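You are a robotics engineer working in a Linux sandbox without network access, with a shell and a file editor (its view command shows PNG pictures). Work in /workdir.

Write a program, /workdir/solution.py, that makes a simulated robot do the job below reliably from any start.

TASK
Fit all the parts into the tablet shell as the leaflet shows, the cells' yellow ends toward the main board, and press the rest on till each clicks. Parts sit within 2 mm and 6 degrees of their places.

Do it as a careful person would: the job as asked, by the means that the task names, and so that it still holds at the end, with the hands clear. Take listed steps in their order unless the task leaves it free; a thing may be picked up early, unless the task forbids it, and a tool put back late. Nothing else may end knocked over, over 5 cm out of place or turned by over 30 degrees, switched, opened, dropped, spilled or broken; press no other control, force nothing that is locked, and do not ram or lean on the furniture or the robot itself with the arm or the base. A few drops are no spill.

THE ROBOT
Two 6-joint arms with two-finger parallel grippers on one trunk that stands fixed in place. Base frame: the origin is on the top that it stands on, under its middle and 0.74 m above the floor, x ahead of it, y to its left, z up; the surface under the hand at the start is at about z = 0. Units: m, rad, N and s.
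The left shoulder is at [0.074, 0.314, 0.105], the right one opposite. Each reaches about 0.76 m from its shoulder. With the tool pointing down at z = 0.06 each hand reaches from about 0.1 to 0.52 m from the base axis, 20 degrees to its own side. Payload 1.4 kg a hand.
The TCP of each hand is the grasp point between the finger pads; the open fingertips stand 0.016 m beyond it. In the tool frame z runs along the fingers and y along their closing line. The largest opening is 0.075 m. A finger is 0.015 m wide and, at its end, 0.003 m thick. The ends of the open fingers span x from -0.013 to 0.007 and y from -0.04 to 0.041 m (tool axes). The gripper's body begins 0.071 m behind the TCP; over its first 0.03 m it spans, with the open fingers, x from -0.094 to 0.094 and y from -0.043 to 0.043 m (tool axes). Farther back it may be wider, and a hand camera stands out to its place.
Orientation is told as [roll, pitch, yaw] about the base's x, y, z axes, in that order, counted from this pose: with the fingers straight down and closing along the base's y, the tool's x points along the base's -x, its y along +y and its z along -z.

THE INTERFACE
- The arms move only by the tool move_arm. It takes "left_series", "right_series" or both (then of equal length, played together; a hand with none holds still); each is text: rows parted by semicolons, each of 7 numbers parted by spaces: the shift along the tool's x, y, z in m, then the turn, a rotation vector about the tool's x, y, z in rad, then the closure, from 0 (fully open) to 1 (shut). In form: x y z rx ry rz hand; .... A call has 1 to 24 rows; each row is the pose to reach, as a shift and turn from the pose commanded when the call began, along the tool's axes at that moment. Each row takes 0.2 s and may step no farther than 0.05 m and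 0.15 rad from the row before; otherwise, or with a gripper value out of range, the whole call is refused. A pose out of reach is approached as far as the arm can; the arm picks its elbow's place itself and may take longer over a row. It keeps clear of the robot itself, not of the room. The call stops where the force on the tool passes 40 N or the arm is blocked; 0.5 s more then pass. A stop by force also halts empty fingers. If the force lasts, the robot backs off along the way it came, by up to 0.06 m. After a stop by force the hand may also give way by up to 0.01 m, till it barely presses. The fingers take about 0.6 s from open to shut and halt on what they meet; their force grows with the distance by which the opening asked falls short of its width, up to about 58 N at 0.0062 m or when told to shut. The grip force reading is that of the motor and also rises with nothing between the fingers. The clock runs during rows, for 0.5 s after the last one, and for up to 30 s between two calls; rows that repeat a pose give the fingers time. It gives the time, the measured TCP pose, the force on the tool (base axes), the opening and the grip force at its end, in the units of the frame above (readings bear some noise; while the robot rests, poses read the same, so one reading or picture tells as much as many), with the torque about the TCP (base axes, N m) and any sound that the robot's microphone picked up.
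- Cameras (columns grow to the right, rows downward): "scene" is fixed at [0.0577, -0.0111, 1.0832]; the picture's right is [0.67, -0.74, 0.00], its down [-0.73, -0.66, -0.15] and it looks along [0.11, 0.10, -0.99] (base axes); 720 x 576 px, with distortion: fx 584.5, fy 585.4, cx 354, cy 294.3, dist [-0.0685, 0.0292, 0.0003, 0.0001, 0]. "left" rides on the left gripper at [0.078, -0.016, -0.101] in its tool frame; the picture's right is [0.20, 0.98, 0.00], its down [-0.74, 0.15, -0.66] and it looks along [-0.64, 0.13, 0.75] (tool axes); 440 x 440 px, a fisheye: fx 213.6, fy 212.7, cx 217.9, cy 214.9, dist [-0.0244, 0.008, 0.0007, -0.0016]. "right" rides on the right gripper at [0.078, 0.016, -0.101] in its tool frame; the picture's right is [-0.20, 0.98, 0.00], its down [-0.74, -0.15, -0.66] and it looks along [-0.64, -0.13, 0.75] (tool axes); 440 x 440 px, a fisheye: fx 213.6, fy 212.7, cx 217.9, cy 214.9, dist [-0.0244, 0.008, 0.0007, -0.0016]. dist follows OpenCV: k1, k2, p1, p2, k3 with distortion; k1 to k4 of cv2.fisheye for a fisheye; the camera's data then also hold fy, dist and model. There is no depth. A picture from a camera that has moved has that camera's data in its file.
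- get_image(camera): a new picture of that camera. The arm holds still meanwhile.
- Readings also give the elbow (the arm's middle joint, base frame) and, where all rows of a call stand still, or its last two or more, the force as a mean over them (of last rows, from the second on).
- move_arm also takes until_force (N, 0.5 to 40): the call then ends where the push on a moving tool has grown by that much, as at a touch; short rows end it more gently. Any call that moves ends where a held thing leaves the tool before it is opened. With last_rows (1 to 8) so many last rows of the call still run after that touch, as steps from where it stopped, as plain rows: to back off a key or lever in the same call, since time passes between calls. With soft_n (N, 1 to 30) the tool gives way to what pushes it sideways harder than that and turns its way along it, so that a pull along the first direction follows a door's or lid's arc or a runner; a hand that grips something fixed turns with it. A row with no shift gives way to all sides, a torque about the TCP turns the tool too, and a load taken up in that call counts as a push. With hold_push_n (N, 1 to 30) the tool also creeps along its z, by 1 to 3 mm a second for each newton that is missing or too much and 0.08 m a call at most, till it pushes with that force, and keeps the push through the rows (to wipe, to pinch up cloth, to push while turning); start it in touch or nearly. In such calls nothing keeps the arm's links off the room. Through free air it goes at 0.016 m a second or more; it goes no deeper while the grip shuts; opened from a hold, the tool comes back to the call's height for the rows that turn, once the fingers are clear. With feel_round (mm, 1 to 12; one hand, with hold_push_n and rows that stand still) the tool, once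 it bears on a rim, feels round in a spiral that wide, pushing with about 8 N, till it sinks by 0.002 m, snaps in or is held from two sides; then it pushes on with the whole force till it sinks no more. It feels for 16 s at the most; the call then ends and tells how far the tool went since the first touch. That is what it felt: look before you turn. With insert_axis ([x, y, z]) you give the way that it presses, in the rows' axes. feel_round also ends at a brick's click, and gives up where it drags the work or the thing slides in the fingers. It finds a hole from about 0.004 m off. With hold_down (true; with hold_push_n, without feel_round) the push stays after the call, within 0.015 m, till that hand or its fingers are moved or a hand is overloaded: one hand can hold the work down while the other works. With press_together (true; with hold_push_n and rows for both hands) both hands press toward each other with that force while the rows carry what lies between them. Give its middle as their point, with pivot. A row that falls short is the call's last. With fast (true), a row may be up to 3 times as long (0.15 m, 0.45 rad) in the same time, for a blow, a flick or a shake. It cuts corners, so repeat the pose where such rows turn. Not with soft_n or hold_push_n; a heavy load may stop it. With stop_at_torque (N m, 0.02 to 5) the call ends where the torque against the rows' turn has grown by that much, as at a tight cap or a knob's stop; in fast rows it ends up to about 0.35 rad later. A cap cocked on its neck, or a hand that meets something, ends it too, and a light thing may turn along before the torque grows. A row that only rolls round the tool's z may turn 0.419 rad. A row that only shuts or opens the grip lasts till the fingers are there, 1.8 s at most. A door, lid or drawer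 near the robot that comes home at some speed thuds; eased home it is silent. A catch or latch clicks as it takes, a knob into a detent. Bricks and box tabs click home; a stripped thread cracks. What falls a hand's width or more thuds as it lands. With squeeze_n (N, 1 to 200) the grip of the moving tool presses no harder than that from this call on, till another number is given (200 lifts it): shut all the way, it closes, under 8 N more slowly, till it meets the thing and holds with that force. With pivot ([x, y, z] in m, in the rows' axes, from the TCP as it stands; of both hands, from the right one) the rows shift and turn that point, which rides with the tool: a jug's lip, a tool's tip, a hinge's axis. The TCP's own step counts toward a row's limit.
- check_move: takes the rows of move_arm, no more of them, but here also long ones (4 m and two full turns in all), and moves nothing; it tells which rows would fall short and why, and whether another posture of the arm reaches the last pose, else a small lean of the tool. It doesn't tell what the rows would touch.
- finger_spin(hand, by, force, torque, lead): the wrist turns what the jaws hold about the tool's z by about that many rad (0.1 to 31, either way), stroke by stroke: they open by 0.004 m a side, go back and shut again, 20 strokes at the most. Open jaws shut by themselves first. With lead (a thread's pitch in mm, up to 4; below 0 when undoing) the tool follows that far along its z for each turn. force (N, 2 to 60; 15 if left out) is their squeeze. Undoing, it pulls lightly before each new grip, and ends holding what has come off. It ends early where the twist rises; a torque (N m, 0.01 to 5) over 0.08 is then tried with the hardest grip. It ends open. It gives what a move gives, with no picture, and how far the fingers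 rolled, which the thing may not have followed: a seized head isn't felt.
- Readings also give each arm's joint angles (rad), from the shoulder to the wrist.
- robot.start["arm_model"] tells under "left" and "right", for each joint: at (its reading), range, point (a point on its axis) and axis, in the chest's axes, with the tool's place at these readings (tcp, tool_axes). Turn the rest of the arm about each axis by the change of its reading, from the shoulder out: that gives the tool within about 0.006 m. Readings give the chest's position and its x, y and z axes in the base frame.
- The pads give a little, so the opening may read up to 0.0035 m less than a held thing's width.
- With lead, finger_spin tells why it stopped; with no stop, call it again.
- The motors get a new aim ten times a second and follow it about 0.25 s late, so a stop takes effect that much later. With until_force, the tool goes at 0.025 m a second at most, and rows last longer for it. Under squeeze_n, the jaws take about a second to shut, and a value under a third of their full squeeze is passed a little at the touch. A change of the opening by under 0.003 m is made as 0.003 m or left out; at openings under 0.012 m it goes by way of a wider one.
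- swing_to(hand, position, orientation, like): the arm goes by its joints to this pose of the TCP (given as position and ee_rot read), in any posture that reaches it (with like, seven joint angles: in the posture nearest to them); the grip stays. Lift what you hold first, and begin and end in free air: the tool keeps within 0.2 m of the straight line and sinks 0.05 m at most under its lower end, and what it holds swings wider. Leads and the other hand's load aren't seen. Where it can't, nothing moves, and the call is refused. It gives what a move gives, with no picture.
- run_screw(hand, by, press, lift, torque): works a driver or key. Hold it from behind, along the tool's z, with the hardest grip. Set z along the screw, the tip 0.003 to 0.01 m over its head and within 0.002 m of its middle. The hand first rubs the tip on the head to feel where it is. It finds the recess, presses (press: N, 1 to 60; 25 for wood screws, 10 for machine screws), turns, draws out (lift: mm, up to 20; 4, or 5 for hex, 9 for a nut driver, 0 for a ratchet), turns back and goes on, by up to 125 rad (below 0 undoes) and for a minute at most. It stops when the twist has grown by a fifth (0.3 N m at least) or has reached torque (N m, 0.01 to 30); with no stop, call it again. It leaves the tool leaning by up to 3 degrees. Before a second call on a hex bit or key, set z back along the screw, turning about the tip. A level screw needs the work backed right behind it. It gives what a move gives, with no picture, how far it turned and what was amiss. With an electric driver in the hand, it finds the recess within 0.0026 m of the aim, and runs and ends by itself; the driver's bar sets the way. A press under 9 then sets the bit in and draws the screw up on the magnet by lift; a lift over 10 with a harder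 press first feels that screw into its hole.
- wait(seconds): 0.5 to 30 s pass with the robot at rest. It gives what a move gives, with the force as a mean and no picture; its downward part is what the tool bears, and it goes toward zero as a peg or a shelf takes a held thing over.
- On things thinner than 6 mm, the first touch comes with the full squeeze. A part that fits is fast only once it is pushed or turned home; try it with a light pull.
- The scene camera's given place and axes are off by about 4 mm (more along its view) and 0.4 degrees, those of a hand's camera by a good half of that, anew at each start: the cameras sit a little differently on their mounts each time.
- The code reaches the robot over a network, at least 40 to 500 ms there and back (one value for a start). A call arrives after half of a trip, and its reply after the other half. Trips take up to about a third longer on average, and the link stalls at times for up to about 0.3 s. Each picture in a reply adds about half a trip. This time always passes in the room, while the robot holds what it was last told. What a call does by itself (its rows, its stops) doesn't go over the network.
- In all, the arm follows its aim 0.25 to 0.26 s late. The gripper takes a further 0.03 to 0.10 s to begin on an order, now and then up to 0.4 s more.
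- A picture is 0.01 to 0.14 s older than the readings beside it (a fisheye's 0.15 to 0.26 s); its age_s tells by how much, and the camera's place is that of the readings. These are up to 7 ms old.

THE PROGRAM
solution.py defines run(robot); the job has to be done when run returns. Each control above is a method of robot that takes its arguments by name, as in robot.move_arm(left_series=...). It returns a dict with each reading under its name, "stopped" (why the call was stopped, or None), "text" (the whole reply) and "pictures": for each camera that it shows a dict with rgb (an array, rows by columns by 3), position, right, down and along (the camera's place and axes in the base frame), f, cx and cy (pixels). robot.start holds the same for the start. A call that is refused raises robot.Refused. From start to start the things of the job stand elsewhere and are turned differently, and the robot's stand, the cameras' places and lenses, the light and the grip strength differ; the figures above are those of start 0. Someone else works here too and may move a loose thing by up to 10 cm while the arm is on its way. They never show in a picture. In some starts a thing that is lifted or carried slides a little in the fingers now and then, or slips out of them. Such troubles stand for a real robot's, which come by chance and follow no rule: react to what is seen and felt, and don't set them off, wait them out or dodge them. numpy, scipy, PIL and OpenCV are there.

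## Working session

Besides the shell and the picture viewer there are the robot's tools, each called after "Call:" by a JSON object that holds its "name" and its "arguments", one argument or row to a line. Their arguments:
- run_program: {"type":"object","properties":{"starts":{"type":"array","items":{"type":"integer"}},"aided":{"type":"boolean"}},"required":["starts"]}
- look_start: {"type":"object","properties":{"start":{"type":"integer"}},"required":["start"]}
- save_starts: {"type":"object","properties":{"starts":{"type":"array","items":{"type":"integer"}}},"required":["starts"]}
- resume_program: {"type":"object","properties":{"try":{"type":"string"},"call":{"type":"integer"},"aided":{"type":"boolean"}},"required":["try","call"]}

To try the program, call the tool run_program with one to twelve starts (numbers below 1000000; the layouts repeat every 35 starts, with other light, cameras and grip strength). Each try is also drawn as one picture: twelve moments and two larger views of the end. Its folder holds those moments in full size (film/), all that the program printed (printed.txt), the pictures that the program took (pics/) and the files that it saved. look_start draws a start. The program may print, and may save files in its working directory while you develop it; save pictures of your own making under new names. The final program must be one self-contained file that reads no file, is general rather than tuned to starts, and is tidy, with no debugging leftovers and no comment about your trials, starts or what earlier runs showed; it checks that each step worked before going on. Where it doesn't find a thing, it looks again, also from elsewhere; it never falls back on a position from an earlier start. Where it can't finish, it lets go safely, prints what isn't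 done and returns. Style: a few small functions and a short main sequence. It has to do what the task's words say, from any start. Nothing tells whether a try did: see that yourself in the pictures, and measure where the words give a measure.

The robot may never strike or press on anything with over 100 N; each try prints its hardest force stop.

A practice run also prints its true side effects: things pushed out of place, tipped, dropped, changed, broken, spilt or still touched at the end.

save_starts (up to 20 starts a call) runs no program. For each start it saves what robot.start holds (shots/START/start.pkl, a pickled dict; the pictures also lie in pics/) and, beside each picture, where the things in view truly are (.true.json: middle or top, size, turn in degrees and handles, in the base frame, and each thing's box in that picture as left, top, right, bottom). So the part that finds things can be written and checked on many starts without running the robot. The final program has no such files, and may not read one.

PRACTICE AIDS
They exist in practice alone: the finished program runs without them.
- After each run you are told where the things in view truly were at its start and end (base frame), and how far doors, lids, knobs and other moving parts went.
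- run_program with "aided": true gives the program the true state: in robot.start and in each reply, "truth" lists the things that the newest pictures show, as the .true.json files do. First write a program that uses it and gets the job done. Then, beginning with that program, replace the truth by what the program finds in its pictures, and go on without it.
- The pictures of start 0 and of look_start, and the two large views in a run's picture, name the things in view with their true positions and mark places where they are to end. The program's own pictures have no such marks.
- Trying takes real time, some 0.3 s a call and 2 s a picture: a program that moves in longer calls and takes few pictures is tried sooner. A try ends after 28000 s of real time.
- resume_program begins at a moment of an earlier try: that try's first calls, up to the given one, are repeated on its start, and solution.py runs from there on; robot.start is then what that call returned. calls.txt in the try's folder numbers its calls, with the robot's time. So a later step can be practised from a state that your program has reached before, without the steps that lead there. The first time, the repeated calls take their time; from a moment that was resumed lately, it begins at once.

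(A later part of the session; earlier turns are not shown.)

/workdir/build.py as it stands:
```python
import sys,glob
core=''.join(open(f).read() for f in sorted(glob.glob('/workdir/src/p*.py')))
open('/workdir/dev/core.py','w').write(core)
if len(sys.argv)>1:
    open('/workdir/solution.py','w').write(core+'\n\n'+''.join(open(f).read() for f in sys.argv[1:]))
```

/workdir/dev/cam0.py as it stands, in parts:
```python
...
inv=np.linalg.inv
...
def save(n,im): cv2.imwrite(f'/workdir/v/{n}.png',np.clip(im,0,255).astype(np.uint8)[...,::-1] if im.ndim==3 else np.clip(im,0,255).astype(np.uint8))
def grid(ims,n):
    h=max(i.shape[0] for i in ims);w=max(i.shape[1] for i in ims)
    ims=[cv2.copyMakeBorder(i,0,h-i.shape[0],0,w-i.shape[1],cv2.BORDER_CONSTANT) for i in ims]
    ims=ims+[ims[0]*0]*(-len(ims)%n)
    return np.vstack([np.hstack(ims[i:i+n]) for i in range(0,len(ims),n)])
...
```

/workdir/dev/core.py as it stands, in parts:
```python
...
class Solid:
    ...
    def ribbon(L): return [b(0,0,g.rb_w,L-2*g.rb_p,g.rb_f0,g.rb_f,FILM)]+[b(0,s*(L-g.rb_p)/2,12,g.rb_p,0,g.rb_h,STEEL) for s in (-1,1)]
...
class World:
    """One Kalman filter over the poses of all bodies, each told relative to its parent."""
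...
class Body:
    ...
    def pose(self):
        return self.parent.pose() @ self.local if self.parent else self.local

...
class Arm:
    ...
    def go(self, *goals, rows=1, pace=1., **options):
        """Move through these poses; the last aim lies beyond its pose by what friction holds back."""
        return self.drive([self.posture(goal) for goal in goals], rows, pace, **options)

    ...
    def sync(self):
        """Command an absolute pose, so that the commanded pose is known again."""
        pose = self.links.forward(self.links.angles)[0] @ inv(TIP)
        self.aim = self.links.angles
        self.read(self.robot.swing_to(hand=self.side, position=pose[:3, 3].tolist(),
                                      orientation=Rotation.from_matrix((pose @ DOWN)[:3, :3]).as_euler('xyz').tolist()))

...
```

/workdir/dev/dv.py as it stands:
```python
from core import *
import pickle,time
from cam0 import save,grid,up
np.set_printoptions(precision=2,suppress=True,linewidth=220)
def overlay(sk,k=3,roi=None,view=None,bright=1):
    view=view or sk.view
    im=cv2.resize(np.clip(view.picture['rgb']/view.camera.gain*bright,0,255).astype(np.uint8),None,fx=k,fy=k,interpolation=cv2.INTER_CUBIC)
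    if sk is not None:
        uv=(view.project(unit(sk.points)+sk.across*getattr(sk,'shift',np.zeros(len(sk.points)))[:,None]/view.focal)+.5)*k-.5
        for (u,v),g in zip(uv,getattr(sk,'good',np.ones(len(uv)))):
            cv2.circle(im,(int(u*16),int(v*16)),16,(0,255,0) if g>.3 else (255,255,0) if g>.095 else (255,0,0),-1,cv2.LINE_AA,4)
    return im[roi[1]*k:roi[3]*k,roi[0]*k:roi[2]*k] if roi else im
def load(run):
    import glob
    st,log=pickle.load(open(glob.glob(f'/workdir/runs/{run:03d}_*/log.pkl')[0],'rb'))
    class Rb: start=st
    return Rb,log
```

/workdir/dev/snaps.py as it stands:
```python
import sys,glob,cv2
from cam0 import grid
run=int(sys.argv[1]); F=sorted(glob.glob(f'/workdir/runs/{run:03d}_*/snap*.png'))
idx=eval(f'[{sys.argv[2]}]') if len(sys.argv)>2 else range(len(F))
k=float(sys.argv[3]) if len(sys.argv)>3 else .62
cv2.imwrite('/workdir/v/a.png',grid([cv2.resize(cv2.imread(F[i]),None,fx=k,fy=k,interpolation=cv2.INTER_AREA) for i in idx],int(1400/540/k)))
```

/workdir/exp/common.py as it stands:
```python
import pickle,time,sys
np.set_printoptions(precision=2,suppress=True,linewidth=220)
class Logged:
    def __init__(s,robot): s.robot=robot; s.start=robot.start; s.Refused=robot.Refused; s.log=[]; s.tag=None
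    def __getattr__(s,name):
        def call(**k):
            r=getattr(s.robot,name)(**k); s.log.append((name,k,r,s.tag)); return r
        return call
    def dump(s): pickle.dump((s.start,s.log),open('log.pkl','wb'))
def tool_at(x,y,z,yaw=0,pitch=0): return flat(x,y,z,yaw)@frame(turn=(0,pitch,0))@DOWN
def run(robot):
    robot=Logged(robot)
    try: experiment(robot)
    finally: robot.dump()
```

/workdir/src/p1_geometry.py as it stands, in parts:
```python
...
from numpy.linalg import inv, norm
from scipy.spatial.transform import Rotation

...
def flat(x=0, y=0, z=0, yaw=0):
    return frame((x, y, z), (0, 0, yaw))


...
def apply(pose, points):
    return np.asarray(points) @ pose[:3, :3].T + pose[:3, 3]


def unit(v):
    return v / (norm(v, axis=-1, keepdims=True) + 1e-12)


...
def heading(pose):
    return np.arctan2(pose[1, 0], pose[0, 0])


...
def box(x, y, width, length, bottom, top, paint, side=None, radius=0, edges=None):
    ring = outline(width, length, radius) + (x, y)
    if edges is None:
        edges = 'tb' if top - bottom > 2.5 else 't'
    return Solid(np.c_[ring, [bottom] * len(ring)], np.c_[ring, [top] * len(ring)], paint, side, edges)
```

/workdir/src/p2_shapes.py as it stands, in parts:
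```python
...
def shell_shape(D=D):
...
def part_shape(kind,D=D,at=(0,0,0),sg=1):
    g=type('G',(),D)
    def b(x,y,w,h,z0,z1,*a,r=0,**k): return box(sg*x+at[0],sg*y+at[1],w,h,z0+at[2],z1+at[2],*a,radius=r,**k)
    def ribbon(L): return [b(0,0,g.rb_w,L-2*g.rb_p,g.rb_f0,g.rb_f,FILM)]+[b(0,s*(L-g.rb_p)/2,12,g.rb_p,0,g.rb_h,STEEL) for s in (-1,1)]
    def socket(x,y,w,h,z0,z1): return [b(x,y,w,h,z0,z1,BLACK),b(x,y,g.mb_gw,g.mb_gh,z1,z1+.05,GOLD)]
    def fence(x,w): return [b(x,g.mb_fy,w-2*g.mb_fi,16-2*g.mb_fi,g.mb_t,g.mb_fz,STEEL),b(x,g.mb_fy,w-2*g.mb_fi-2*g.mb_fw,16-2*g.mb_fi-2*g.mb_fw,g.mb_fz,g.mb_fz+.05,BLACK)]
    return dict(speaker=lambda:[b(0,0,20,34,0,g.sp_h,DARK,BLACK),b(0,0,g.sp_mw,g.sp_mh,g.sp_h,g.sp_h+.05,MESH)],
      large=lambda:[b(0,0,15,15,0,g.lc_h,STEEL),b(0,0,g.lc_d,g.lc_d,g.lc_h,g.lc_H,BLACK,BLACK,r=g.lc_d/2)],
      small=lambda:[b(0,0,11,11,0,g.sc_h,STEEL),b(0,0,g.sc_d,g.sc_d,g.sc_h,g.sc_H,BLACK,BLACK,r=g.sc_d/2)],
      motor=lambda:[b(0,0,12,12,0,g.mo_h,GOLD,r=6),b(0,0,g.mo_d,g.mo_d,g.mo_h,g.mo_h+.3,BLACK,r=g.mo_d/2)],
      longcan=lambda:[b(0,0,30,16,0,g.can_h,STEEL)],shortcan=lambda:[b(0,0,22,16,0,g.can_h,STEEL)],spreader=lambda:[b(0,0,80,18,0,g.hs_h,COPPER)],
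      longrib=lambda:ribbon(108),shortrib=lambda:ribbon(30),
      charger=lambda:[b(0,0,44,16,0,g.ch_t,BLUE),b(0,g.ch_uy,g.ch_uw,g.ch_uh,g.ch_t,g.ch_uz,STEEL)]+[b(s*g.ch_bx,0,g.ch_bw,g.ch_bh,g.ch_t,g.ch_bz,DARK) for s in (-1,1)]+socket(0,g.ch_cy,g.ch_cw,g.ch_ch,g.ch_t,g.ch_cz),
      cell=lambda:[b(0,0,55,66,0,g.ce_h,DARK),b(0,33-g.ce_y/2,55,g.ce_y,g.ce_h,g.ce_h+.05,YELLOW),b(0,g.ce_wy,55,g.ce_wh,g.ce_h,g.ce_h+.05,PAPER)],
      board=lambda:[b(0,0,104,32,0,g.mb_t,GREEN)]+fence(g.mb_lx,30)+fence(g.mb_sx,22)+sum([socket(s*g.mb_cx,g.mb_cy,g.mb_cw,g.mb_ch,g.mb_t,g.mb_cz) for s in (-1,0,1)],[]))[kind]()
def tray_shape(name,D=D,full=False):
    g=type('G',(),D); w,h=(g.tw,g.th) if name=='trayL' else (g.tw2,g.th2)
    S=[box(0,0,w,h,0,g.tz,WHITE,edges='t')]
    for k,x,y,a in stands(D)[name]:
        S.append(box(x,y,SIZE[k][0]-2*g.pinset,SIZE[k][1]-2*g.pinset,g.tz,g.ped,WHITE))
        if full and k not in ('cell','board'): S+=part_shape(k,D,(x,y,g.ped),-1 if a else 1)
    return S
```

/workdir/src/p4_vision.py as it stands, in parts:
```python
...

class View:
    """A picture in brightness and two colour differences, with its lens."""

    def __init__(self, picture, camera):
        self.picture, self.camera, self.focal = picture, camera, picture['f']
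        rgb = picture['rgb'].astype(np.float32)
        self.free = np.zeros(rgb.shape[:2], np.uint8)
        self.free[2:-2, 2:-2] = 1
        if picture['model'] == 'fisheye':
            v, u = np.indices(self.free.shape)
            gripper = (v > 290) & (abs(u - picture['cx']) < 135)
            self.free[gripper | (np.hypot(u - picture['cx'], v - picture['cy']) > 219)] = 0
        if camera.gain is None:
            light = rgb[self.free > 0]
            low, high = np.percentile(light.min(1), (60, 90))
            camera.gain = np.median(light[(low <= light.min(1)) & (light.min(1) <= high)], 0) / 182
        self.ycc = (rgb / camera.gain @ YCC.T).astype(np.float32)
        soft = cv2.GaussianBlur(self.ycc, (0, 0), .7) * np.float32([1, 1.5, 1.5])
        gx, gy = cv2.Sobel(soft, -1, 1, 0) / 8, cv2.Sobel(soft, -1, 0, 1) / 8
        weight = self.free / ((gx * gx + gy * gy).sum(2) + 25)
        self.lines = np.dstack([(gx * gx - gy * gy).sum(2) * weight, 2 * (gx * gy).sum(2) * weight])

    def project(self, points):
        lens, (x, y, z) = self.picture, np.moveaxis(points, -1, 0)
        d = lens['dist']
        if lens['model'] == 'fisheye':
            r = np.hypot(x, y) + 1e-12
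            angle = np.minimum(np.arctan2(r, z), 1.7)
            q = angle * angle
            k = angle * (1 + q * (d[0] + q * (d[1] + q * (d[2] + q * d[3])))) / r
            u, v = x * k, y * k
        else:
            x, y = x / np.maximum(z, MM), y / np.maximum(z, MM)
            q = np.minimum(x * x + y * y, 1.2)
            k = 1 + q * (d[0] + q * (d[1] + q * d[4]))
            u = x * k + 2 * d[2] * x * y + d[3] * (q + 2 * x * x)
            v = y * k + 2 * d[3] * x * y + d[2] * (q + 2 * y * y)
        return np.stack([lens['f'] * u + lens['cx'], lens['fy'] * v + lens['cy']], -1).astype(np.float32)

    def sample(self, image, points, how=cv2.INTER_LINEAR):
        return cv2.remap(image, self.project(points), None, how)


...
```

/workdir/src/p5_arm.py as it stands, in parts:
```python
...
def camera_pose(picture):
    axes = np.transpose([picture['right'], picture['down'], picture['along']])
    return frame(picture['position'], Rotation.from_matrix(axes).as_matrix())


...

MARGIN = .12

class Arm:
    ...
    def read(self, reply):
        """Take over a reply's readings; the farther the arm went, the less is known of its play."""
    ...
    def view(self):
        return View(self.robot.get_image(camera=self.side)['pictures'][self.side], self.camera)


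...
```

View /workdir/runs/011_start1/film.png

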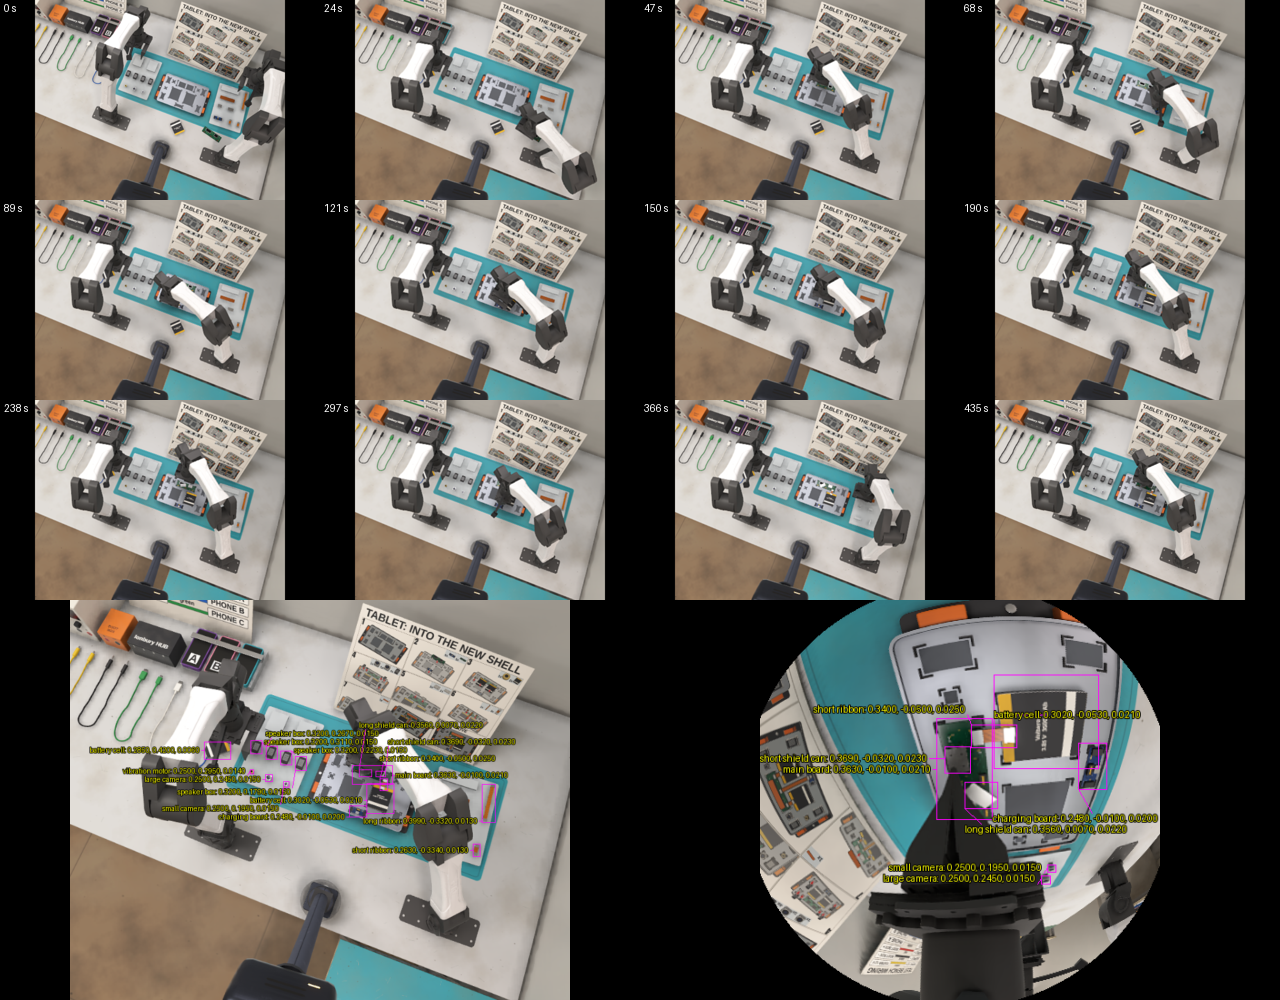

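```bash
cd /workdir/dev; python3 snaps.py 11 22,23,30,31,36,37,48,49,59,60,17,21 .62
```

```text
(no output)
```

View /workdir/v/a.png

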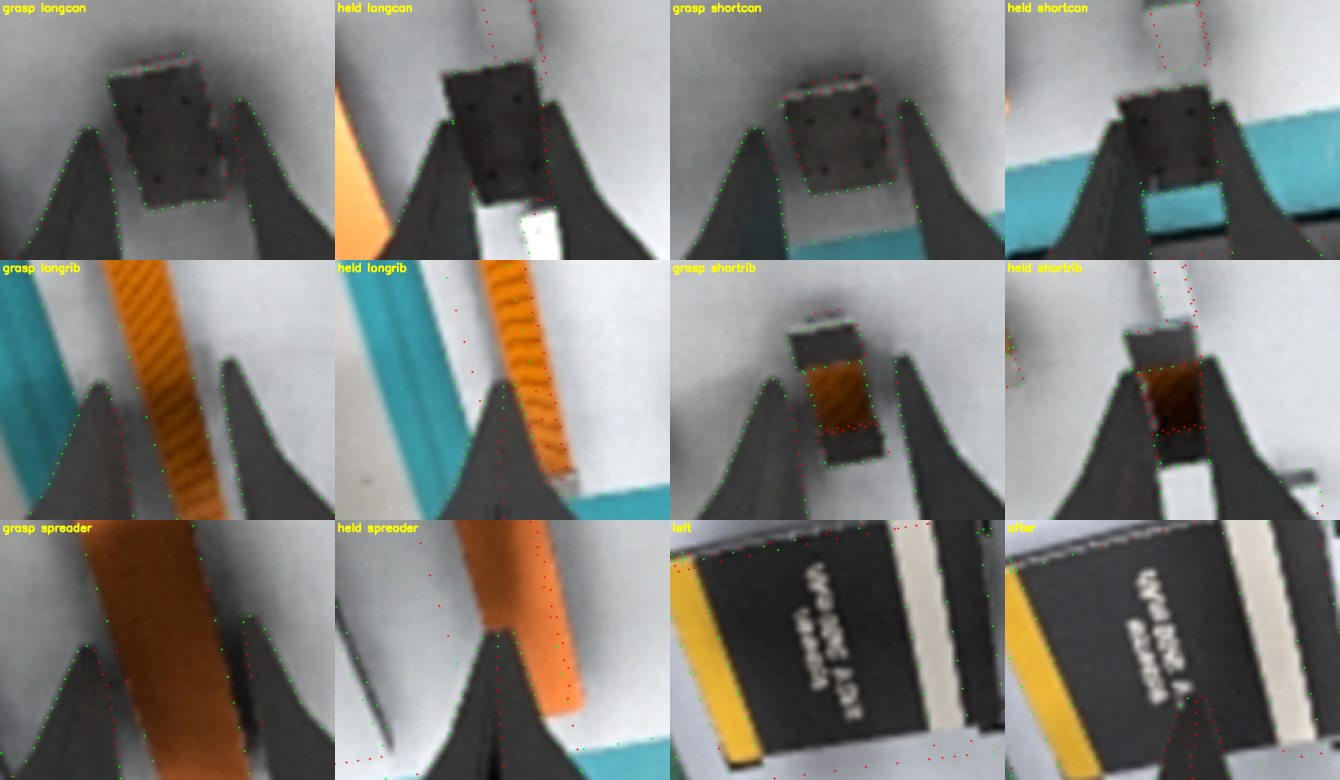

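```bash
cd /workdir/dev
cat > t20.py <<'E'
from dv import *
R,log=load(11)
class C: gain=None
ims=[]
for i in (219,327,91,113):
    p=log[i][2]['pictures']['right']['rgb']; ims.append(cv2.resize(p,None,fx=1.55,fy=1.55,interpolation=cv2.INTER_CUBIC)[:560])
save('a',grid(ims,2))
E
python3 t20.py; grep -n "def save\|def grid" -A3 cam0.py
```

```text
26:def save(n,im): cv2.imwrite(f'/workdir/v/{n}.png',np.clip(im,0,255).astype(np.uint8)[...,::-1] if im.ndim==3 else np.clip(im,0,255).astype(np.uint8))
27:def grid(ims,n):
28-    h=max(i.shape[0] for i in ims);w=max(i.shape[1] for i in ims)
29-    ims=[cv2.copyMakeBorder(i,0,h-i.shape[0],0,w-i.shape[1],cv2.BORDER_CONSTANT) for i in ims]
30-    ims=ims+[ims[0]*0]*(-len(ims)%n)
```

View /workdir/v/a.png

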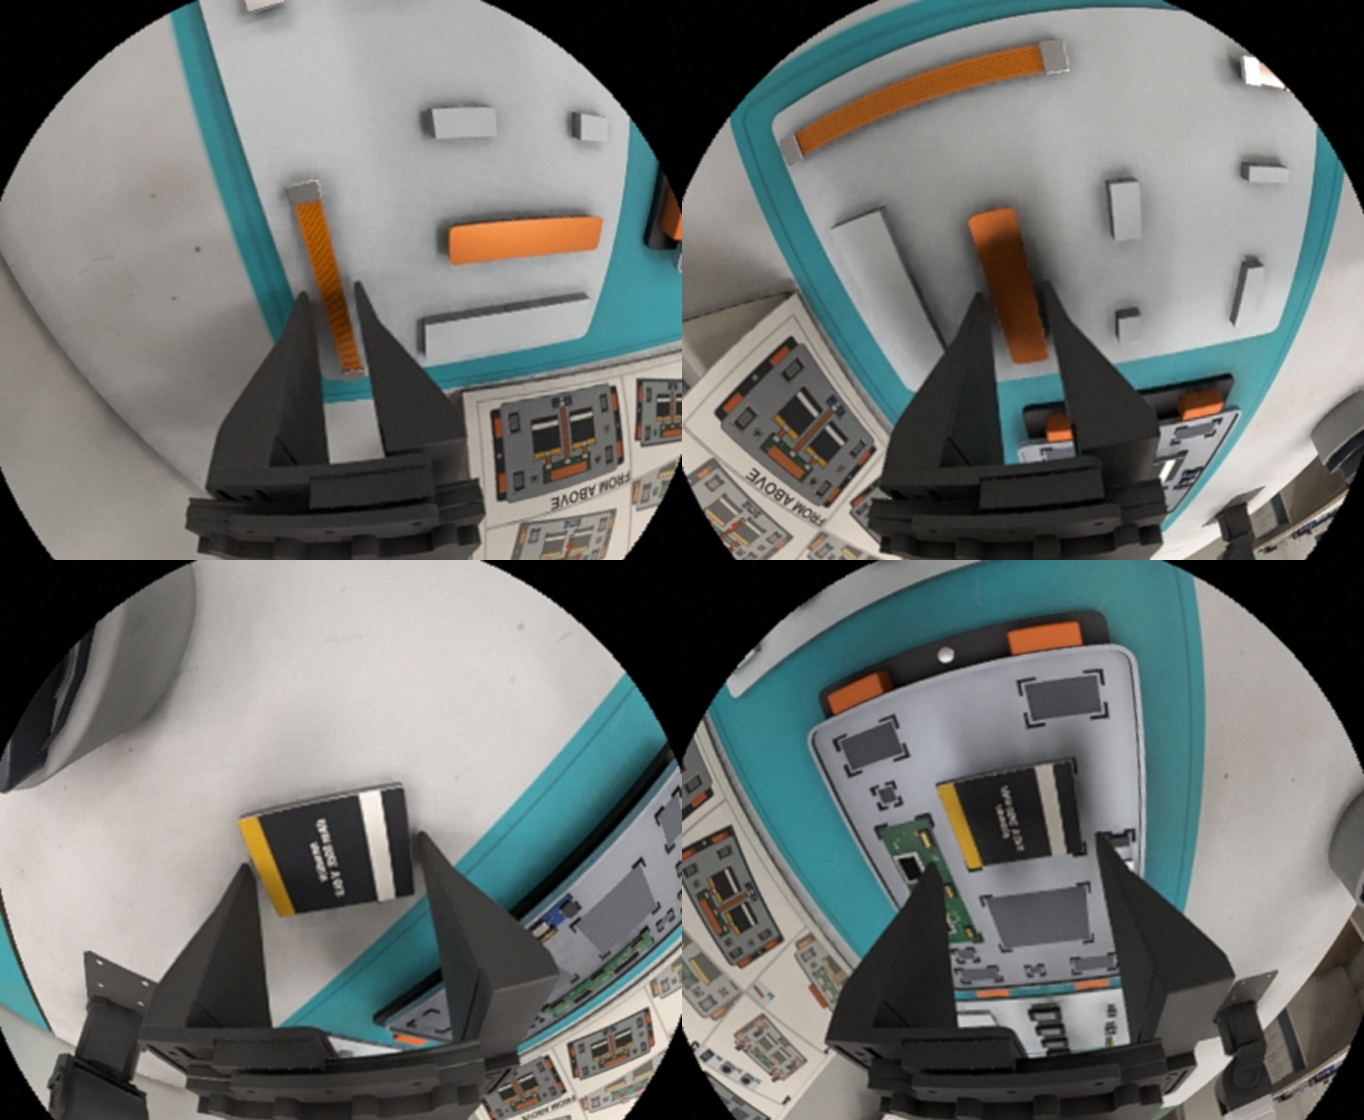

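```bash
cd /workdir/dev; cat > t21.py <<'E'
from dv import *
def crop(run,i,side,u,v,w,h,k):
    R,log=L[run]; p=log[i][2]['pictures'][side]['rgb']
    return cv2.resize(np.clip(p[v-h//2:v+h//2,u-w//2:u+w//2]*1.25,0,255).astype(np.uint8),None,fx=k,fy=k,interpolation=cv2.INTER_LANCZOS4)
L={r:load(r) for r in (10,11)}
ims=[crop(11,91,'right',210,185,130,100,5),crop(11,113,'right',212,165,130,100,5),crop(11,48,'right',212,190,130,100,5),crop(11,18,'right',212,170,130,100,5)]
save('a',grid(ims,2))
print([ (i,l[1]) for i,l in enumerate(L[10][1]) if l[0]=='get_image'][:3], len(L[10][1]))
E
python3 t21.py; ls ../runs/010_start1/snap* | wc -l; grep -n "PICK\|:" ../runs/010_start1/printed.txt | cut -c1-22 | tr '\n' ' '
```

```text
[(1, {'camera': 'left'}), (3, {'camera': 'right'}), (6, {'camera': 'left'})] 176
30
```

View /workdir/v/a.png

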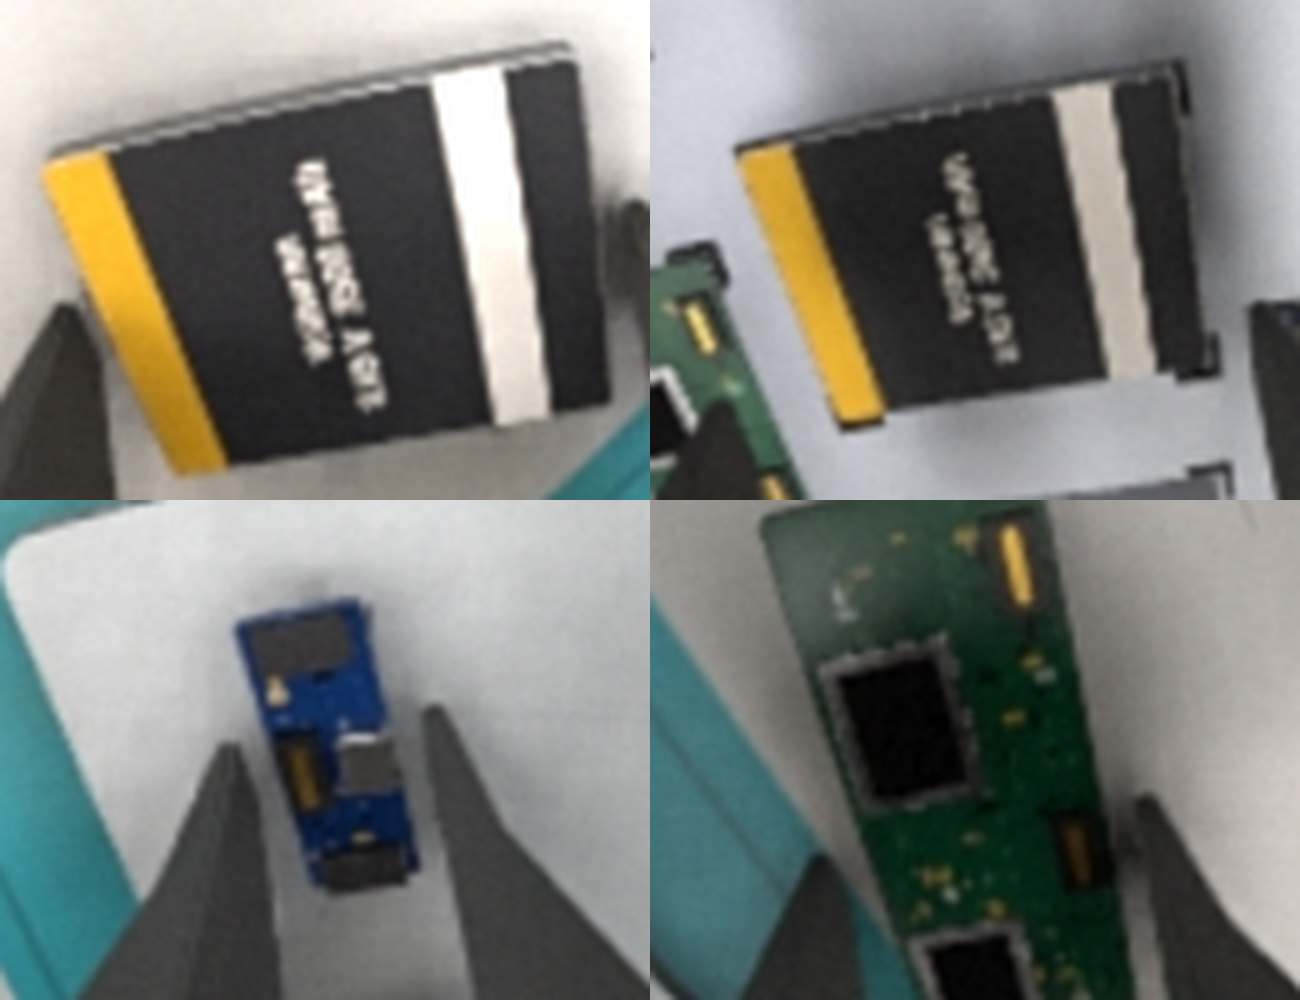

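```bash
cd /workdir; cat > src/p4b_search.py <<'E'


# ---------------------------------------------------------------- searching a picture

def top_view(view, centre, reach, pitch, height):
    """The picture laid onto a level square, and where it shows anything."""
    ticks = (np.arange(4 * round(reach / pitch)) - .5) * pitch / 2 - reach
    grid = np.stack(np.broadcast_arrays(centre[0] + ticks, centre[1] + ticks[:, None], height), -1)
    points = apply(inv(view.camera.pose()), grid)
    shown = view.sample(view.free, points, cv2.INTER_NEAREST) * (unit(points)[..., 2] > .3)
    image = cv2.resize(view.sample(view.ycc, points), None, None, .5, .5, cv2.INTER_AREA)
    return image, cv2.erode(shown, np.ones((7, 7)))[::2, ::2].astype(np.float32)


def stencil(solids, yaw, pitch):
    """Colours of the solids from above, their weights, and the edges' directions."""
    half = int(max(norm(solid.corners[:, :2], axis=1).max() for solid in solids) / pitch) + 3
    image = np.zeros((6 * half + 3, 6 * half + 3, 5), np.float32)
    faces = np.zeros(image.shape[:2], np.uint8)
    solids = sorted(solids, key=lambda solid: solid.offsets[0])
    for k, solid in enumerate(solids):
        ring = apply(flat(yaw=yaw), solid.corners[len(solid.corners) // 2:])[:, :2] * 3 / pitch + 3 * half + 1
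        cv2.fillConvexPoly(faces, np.round(ring * 16).astype(np.int32), k + 1, cv2.LINE_8, 4)
    paints = np.array([(0, 0, 0, 0, 0)] + [(*solid.paint[0], 1) for solid in solids], np.float32)
    image = paints[faces]
    colour, spread, cover = [cv2.resize(image[..., c], None, None, 1 / 3, 1 / 3, cv2.INTER_AREA) for c in (slice(3), 3, 4)]
    colour, spread = colour / np.maximum(cover, .1)[..., None], spread / np.maximum(cover, .1)
    unrest = (cv2.dilate(colour, None) - cv2.erode(colour, None)).max(2)
    weight = (cover > .99) / (spread ** 2 + (unrest / 4) ** 2 + 150)
    return colour, weight / weight.sum(), directions(np.dstack([colour * cover[..., None], 60 * cover]))


def search(view, solids, centre, reach, pitch, height, yaws=(0, 2 * np.pi), most=6):
    """The likeliest level poses of a shape within reach of a place, by its edges and colours."""
    top = max(solid.offsets[0] for solid in solids)
    size = max(norm(solid.corners[:, :2], axis=1).max() for solid in solids)
    reach = round((reach + size) / pitch) * pitch
    image, shown = top_view(view, centre, reach, pitch, height + top)
    scale, shape = np.float32([1, 2, 2]), [fft.next_fast_len(len(image), True)] * 2
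    spectrum = lambda layers: fft.rfft2(np.moveaxis(layers, 2, 0).astype(np.float32), shape)
    layers = np.dstack([directions(image), image * scale, ((image * scale) ** 2).sum(2), shown]) * shown[..., None]
    layers, best, angle = spectrum(layers), np.full(shape, -9.), np.zeros(shape)
    for yaw in np.arange(*yaws, min(.2, 1.6 * pitch / size)):
        colour, weight, lines = stencil(solids, yaw, pitch)
        colour, half = colour * scale, len(weight) // 2
        own = spectrum(np.dstack([lines / norm(lines, axis=2).sum(), colour * weight[..., None], weight,
                                  (colour ** 2).sum(2) * weight])).conj()
        both = own * layers
        sums = [both[:2].sum(0), both[2:5].sum(0), both[5], both[6], own[5] * layers[6]]
        edges, cross, seen, drawn, share = np.roll(fft.irfft2(np.array(sums), shape), (half, half), (1, 2))
        light = np.clip(cross / np.maximum(drawn, 1), .6, 1.5)
        cost = np.maximum(0, seen / light ** 2 - 2 * cross / light + drawn) / np.maximum(share, .01)
        score = edges - cost / (cost + 1500) - (share < .5)
        angle[score > best], best = yaw, np.maximum(score, best)
    peaks = np.argwhere((best == cv2.dilate(best, np.ones((7, 7)))) & (best > -.6))
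    peaks = sorted(map(tuple, peaks), key=lambda peak: -best[peak])[:most]
    return [(best[v, u], flat(centre[0] + u * pitch - reach, centre[1] + v * pitch - reach, height, angle[v, u]))
            for v, u in peaks]
E
python3 - <<'E'
s=open('/workdir/src/p4_vision.py').read()
old=s[s.index("        soft = cv2.GaussianBlur(self.ycc"):s.index("    def project(")]
s=s.replace(old,"        self.lines = directions(self.ycc * np.float32([1, 1.5, 1.5])) * self.free[..., None]\n\n")
s=s.replace('''class View:''','''def directions(image):
    """Per pixel, the doubled angle of the edge there as a vector, at most 1 long."""
    soft = cv2.GaussianBlur(image, (0, 0), .7)
    gx, gy = cv2.Sobel(soft, -1, 1, 0) / 8, cv2.Sobel(soft, -1, 0, 1) / 8
    weight = 1 / ((gx * gx + gy * gy).sum(2) + 25)
    return np.dstack([(gx * gx - gy * gy).sum(2) * weight, 2 * (gx * gy).sum(2) * weight])


class View:''')
open('/workdir/src/p4_vision.py','w').write(s)
s=open('/workdir/src/p1_geometry.py').read()
s=s.replace("from scipy.spatial","from scipy import fft\nfrom scipy.spatial")
open('/workdir/src/p1_geometry.py','w').write(s)
s=open('/workdir/src/p2_shapes.py').read()
s=s.replace("b(0,0,55,66,0,g.ce_h,DARK)","b(0,0,55,66,0,g.ce_h,DARK,STEEL)").replace("S=[box(0,0,w,h,0,g.tz,WHITE,edges='t')]","S=[box(0,0,w,h,0,g.tz,WHITE,radius=g.tr,edges='t')]").replace("tw=170,","tr=8,tw=170,")
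open('/workdir/src/p2_shapes.py','w').write(s)
s=open('/workdir/src/p5_arm.py').read()
s=s.replace("MARGIN = .12","MARGIN = .07")
open('/workdir/src/p5_arm.py','w').write(s)
E
ls src; python3 build.py; cd dev; cat > t22.py <<'E'
from dv import *
import json,glob
out={}
for n in range(35):
    st=pickle.load(open(f'../shots/{n}/start.pkl','rb')); w=World(); pic=st['pictures']['scene']
    cam=Body(w,None,camera_pose(pic),[4,4,6,7,7,7]); cam.gain=None; v=View(pic,cam); t=time.time(); s=f'{n:2d} '
    res={}
    for name,S in (('shell',shell_shape()),('trayL',tray_shape('trayL',full=True)),('trayR',tray_shape('trayR',full=True))):
        c=search(v,S,(.3,-.15),.62,.004,0,(-2.4,-.7),3)
        s+=name+' '+' '.join('%.2f(%.3f %.3f %.0f)'%(a,T[0,3],T[1,3],np.degrees(heading(T))) for a,T in c[:1])+' %.2f | '%c[1][0]; res[name]=c
    print(s,'%.1fs'%(time.time()-t),flush=True); out[n]=res
pickle.dump(out,open('found.pkl','wb'))
E
python3 t22.py
```

```text
p1_geometry.py
p2_shapes.py
p3_belief.py
p4_vision.py
p4b_search.py
p5_arm.py
 0 shell 0.40(0.324 0.090 -90) -0.26 | trayL 0.21(0.268 0.370 -96) -0.06 | trayR 0.32(0.324 -0.198 -107) -0.20 |  2.2s
 1 shell 0.40(0.308 -0.010 -90) -0.25 | trayL 0.35(0.324 0.242 -91) -0.07 | trayR 0.31(0.332 -0.262 -86) -0.18 |  2.1s
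 2 shell -0.25(1.056 -0.810 -92) -0.30 | trayL 0.02(0.788 -0.642 -60) 0.00 | trayR -0.14(0.792 -0.650 -60) -0.14 |  2.0s
 3 shell 0.39(0.304 0.090 -90) -0.33 | trayL -0.03(0.268 -0.722 -42) -0.05 | trayR 0.48(0.284 -0.174 -94) -0.21 |  1.9s
 4 shell 0.39(0.304 -0.010 -90) -0.25 | trayL 0.18(0.336 0.246 -86) 0.05 | trayR 0.08(0.292 -0.274 -96) -0.12 |  2.1s
 5 shell -0.19(0.312 -0.410 -90) -0.24 | trayL 0.39(0.248 -0.110 -107) -0.07 | trayR -0.16(1.036 -0.862 -94) -0.18 |  2.1s
 6 shell 0.00(0.208 -0.406 -90) -0.25 | trayL 0.17(0.224 -0.154 -89) 0.05 | trayR 0.43(0.136 -0.702 -99) -0.12 |  2.2s
 7 shell 0.46(0.312 -0.106 -90) -0.25 | trayL 0.40(0.272 0.194 -71) -0.02 | trayR -0.15(0.292 -0.346 -89) -0.16 |  1.9s
 8 shell 0.34(0.324 -0.206 -90) -0.28 | trayL 0.50(0.332 0.038 -94) -0.06 | trayR 0.08(0.324 -0.446 -91) -0.14 |  1.7s
 9 shell 0.44(0.312 -0.058 -90) -0.33 | trayL 0.25(0.324 0.230 -107) -0.01 | trayR -0.16(0.056 -0.490 -91) -0.20 |  1.9s
10 shell 0.41(0.312 0.094 -90) -0.35 | trayL -0.09(0.076 0.594 -107) -0.11 | trayR 0.43(0.296 -0.146 -91) -0.26 |  2.0s
11 shell 0.41(0.300 -0.214 -90) -0.32 | trayL 0.25(0.212 0.074 -101) -0.03 | trayR 0.13(0.240 -0.470 -94) -0.19 |  2.0s
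12 shell 0.36(0.308 0.086 -90) -0.34 | trayL -0.07(0.060 0.554 -96) -0.09 | trayR 0.32(0.276 -0.178 -94) -0.23 |  2.0s
13 shell 0.42(0.312 -0.202 -90) -0.32 | trayL 0.45(0.348 0.054 -91) -0.02 | trayR 0.19(0.284 -0.478 -71) -0.14 |  2.0s
14 shell 0.03(0.260 -0.358 -90) -0.24 | trayL -0.01(0.208 0.218 -89) -0.01 | trayR 0.44(0.180 -0.638 -94) -0.14 |  1.9s
15 shell -0.13(0.312 -0.206 -90) -0.24 | trayL 0.52(0.328 0.046 -89) 0.03 | trayR 0.08(0.260 -0.490 -104) -0.11 |  2.0s
16 shell 0.41(0.312 -0.202 -90) -0.25 | trayL 0.41(0.236 0.050 -83) -0.03 | trayR -0.14(0.272 -0.474 -86) -0.17 |  2.0s
17 shell -0.12(0.256 -0.354 -90) -0.27 | trayL 0.48(0.284 -0.114 -91) 0.02 | trayR 0.19(0.208 -0.642 -89) -0.11 |  2.1s
18 shell -0.27(0.324 -0.318 -90) -0.33 | trayL 0.42(0.224 -0.070 -60) 0.01 | trayR 0.44(0.304 -0.598 -101) -0.17 |  2.0s
19 shell -0.28(0.316 -0.410 -90) -0.35 | trayL 0.22(0.252 -0.130 -55) 0.02 | trayR 0.31(0.332 -0.702 -114) -0.13 |  1.9s
20 shell -0.09(0.312 -0.410 -90) -0.33 | trayL 0.45(0.324 -0.162 -91) 0.00 | trayR 0.46(0.220 -0.650 -94) -0.13 |  2.0s
21 shell 0.06(0.304 -0.114 -90) -0.33 | trayL 0.13(0.304 0.166 -89) -0.01 | trayR -0.07(0.280 -0.418 -114) -0.16 |  2.0s
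22 shell 0.38(0.320 0.086 -90) -0.34 | trayL -0.11(0.068 0.134 -91) -0.15 | trayR 0.47(0.320 -0.186 -89) -0.23 |  2.0s
23 shell -0.26(1.024 -0.894 -138) -0.30 | trayL 0.20(0.336 0.398 -81) 0.00 | trayR -0.15(1.060 -0.670 -55) -0.18 |  2.0s
24 shell 0.33(0.308 0.086 -90) -0.25 | trayL -0.02(0.308 0.350 -71) -0.03 | trayR 0.48(0.256 -0.166 -96) -0.23 |  2.0s
25 shell 0.31(0.308 -0.206 -90) -0.24 | trayL 0.37(0.248 0.090 -65) -0.04 | trayR 0.34(0.308 -0.446 -94) -0.20 |  2.1s
26 shell 0.28(0.324 -0.410 -90) -0.23 | trayL -0.00(0.336 0.174 -89) -0.05 | trayR 0.35(0.268 -0.654 -96) -0.16 |  2.1s
27 shell 0.42(0.320 -0.058 -90) -0.26 | trayL 0.00(0.324 0.210 -86) -0.02 | trayR 0.16(0.312 -0.302 -94) -0.17 |  2.0s
28 shell -0.25(1.024 -0.890 -138) -0.31 | trayL 0.07(0.252 0.290 -68) 0.03 | trayR 0.29(0.292 -0.242 -91) -0.19 |  2.0s
29 shell -0.31(0.516 -0.830 -71) -0.31 | trayL 0.02(0.476 -0.822 -71) 0.01 | trayR 0.04(0.284 -0.378 -104) -0.16 |  1.9s
30 shell -0.30(1.040 0.246 -54) -0.30 | trayL 0.00(-0.144 -0.514 -81) -0.01 | trayR -0.02(0.272 -0.138 -94) -0.19 |  2.0s
31 shell 0.48(0.324 -0.050 -90) -0.33 | trayL 0.37(0.360 0.194 -89) 0.07 | trayR -0.10(0.612 0.170 -91) -0.17 |  2.0s
32 shell 0.39(0.308 -0.414 -90) -0.28 | trayL -0.00(0.052 -0.502 -89) -0.01 | trayR 0.45(0.340 -0.666 -94) -0.15 |  2.0s
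33 shell 0.48(0.312 -0.006 -90) -0.24 | trayL 0.38(0.340 0.246 -89) -0.07 | trayR 0.35(0.320 -0.262 -91) -0.18 |  2.0s
34 shell 0.44(0.320 0.098 -90) -0.37 | trayL -0.07(0.068 0.142 -91) -0.08 | trayR 0.49(0.336 -0.146 -83) -0.26 |  2.1s
```

```bash
cd /workdir; cat > exp/e6.py <<'E'
def experiment(robot):
    w=World(); arms=[Arm(robot,w,s) for s in ('left','right')]
    def post(a,az,r=.22,z=.15,roll=0):
        b=a.links.base; az=az*-np.sign(b[1]); return tool_at(b[0]+r*np.cos(az),b[1]+r*np.sin(az),z,az+roll)
    for a in arms: a.sync(); a.go(post(a,0,.18))
    robot.tag='park'; robot.get_image(camera='scene')
    for a in arms:
        for az,r,roll in ((0,.18,1.8),(0,.18,-1.8),(0,.2,0),(.5,.24,0),(.95,.28,0)):
            robot.tag=(a.side,az,roll); a.go(post(a,az,r,roll=roll)); a.view()
        a.go(post(a,0,.18))
E
python3 build.py exp/common.py exp/e6.py
```

```text
(no output)
```

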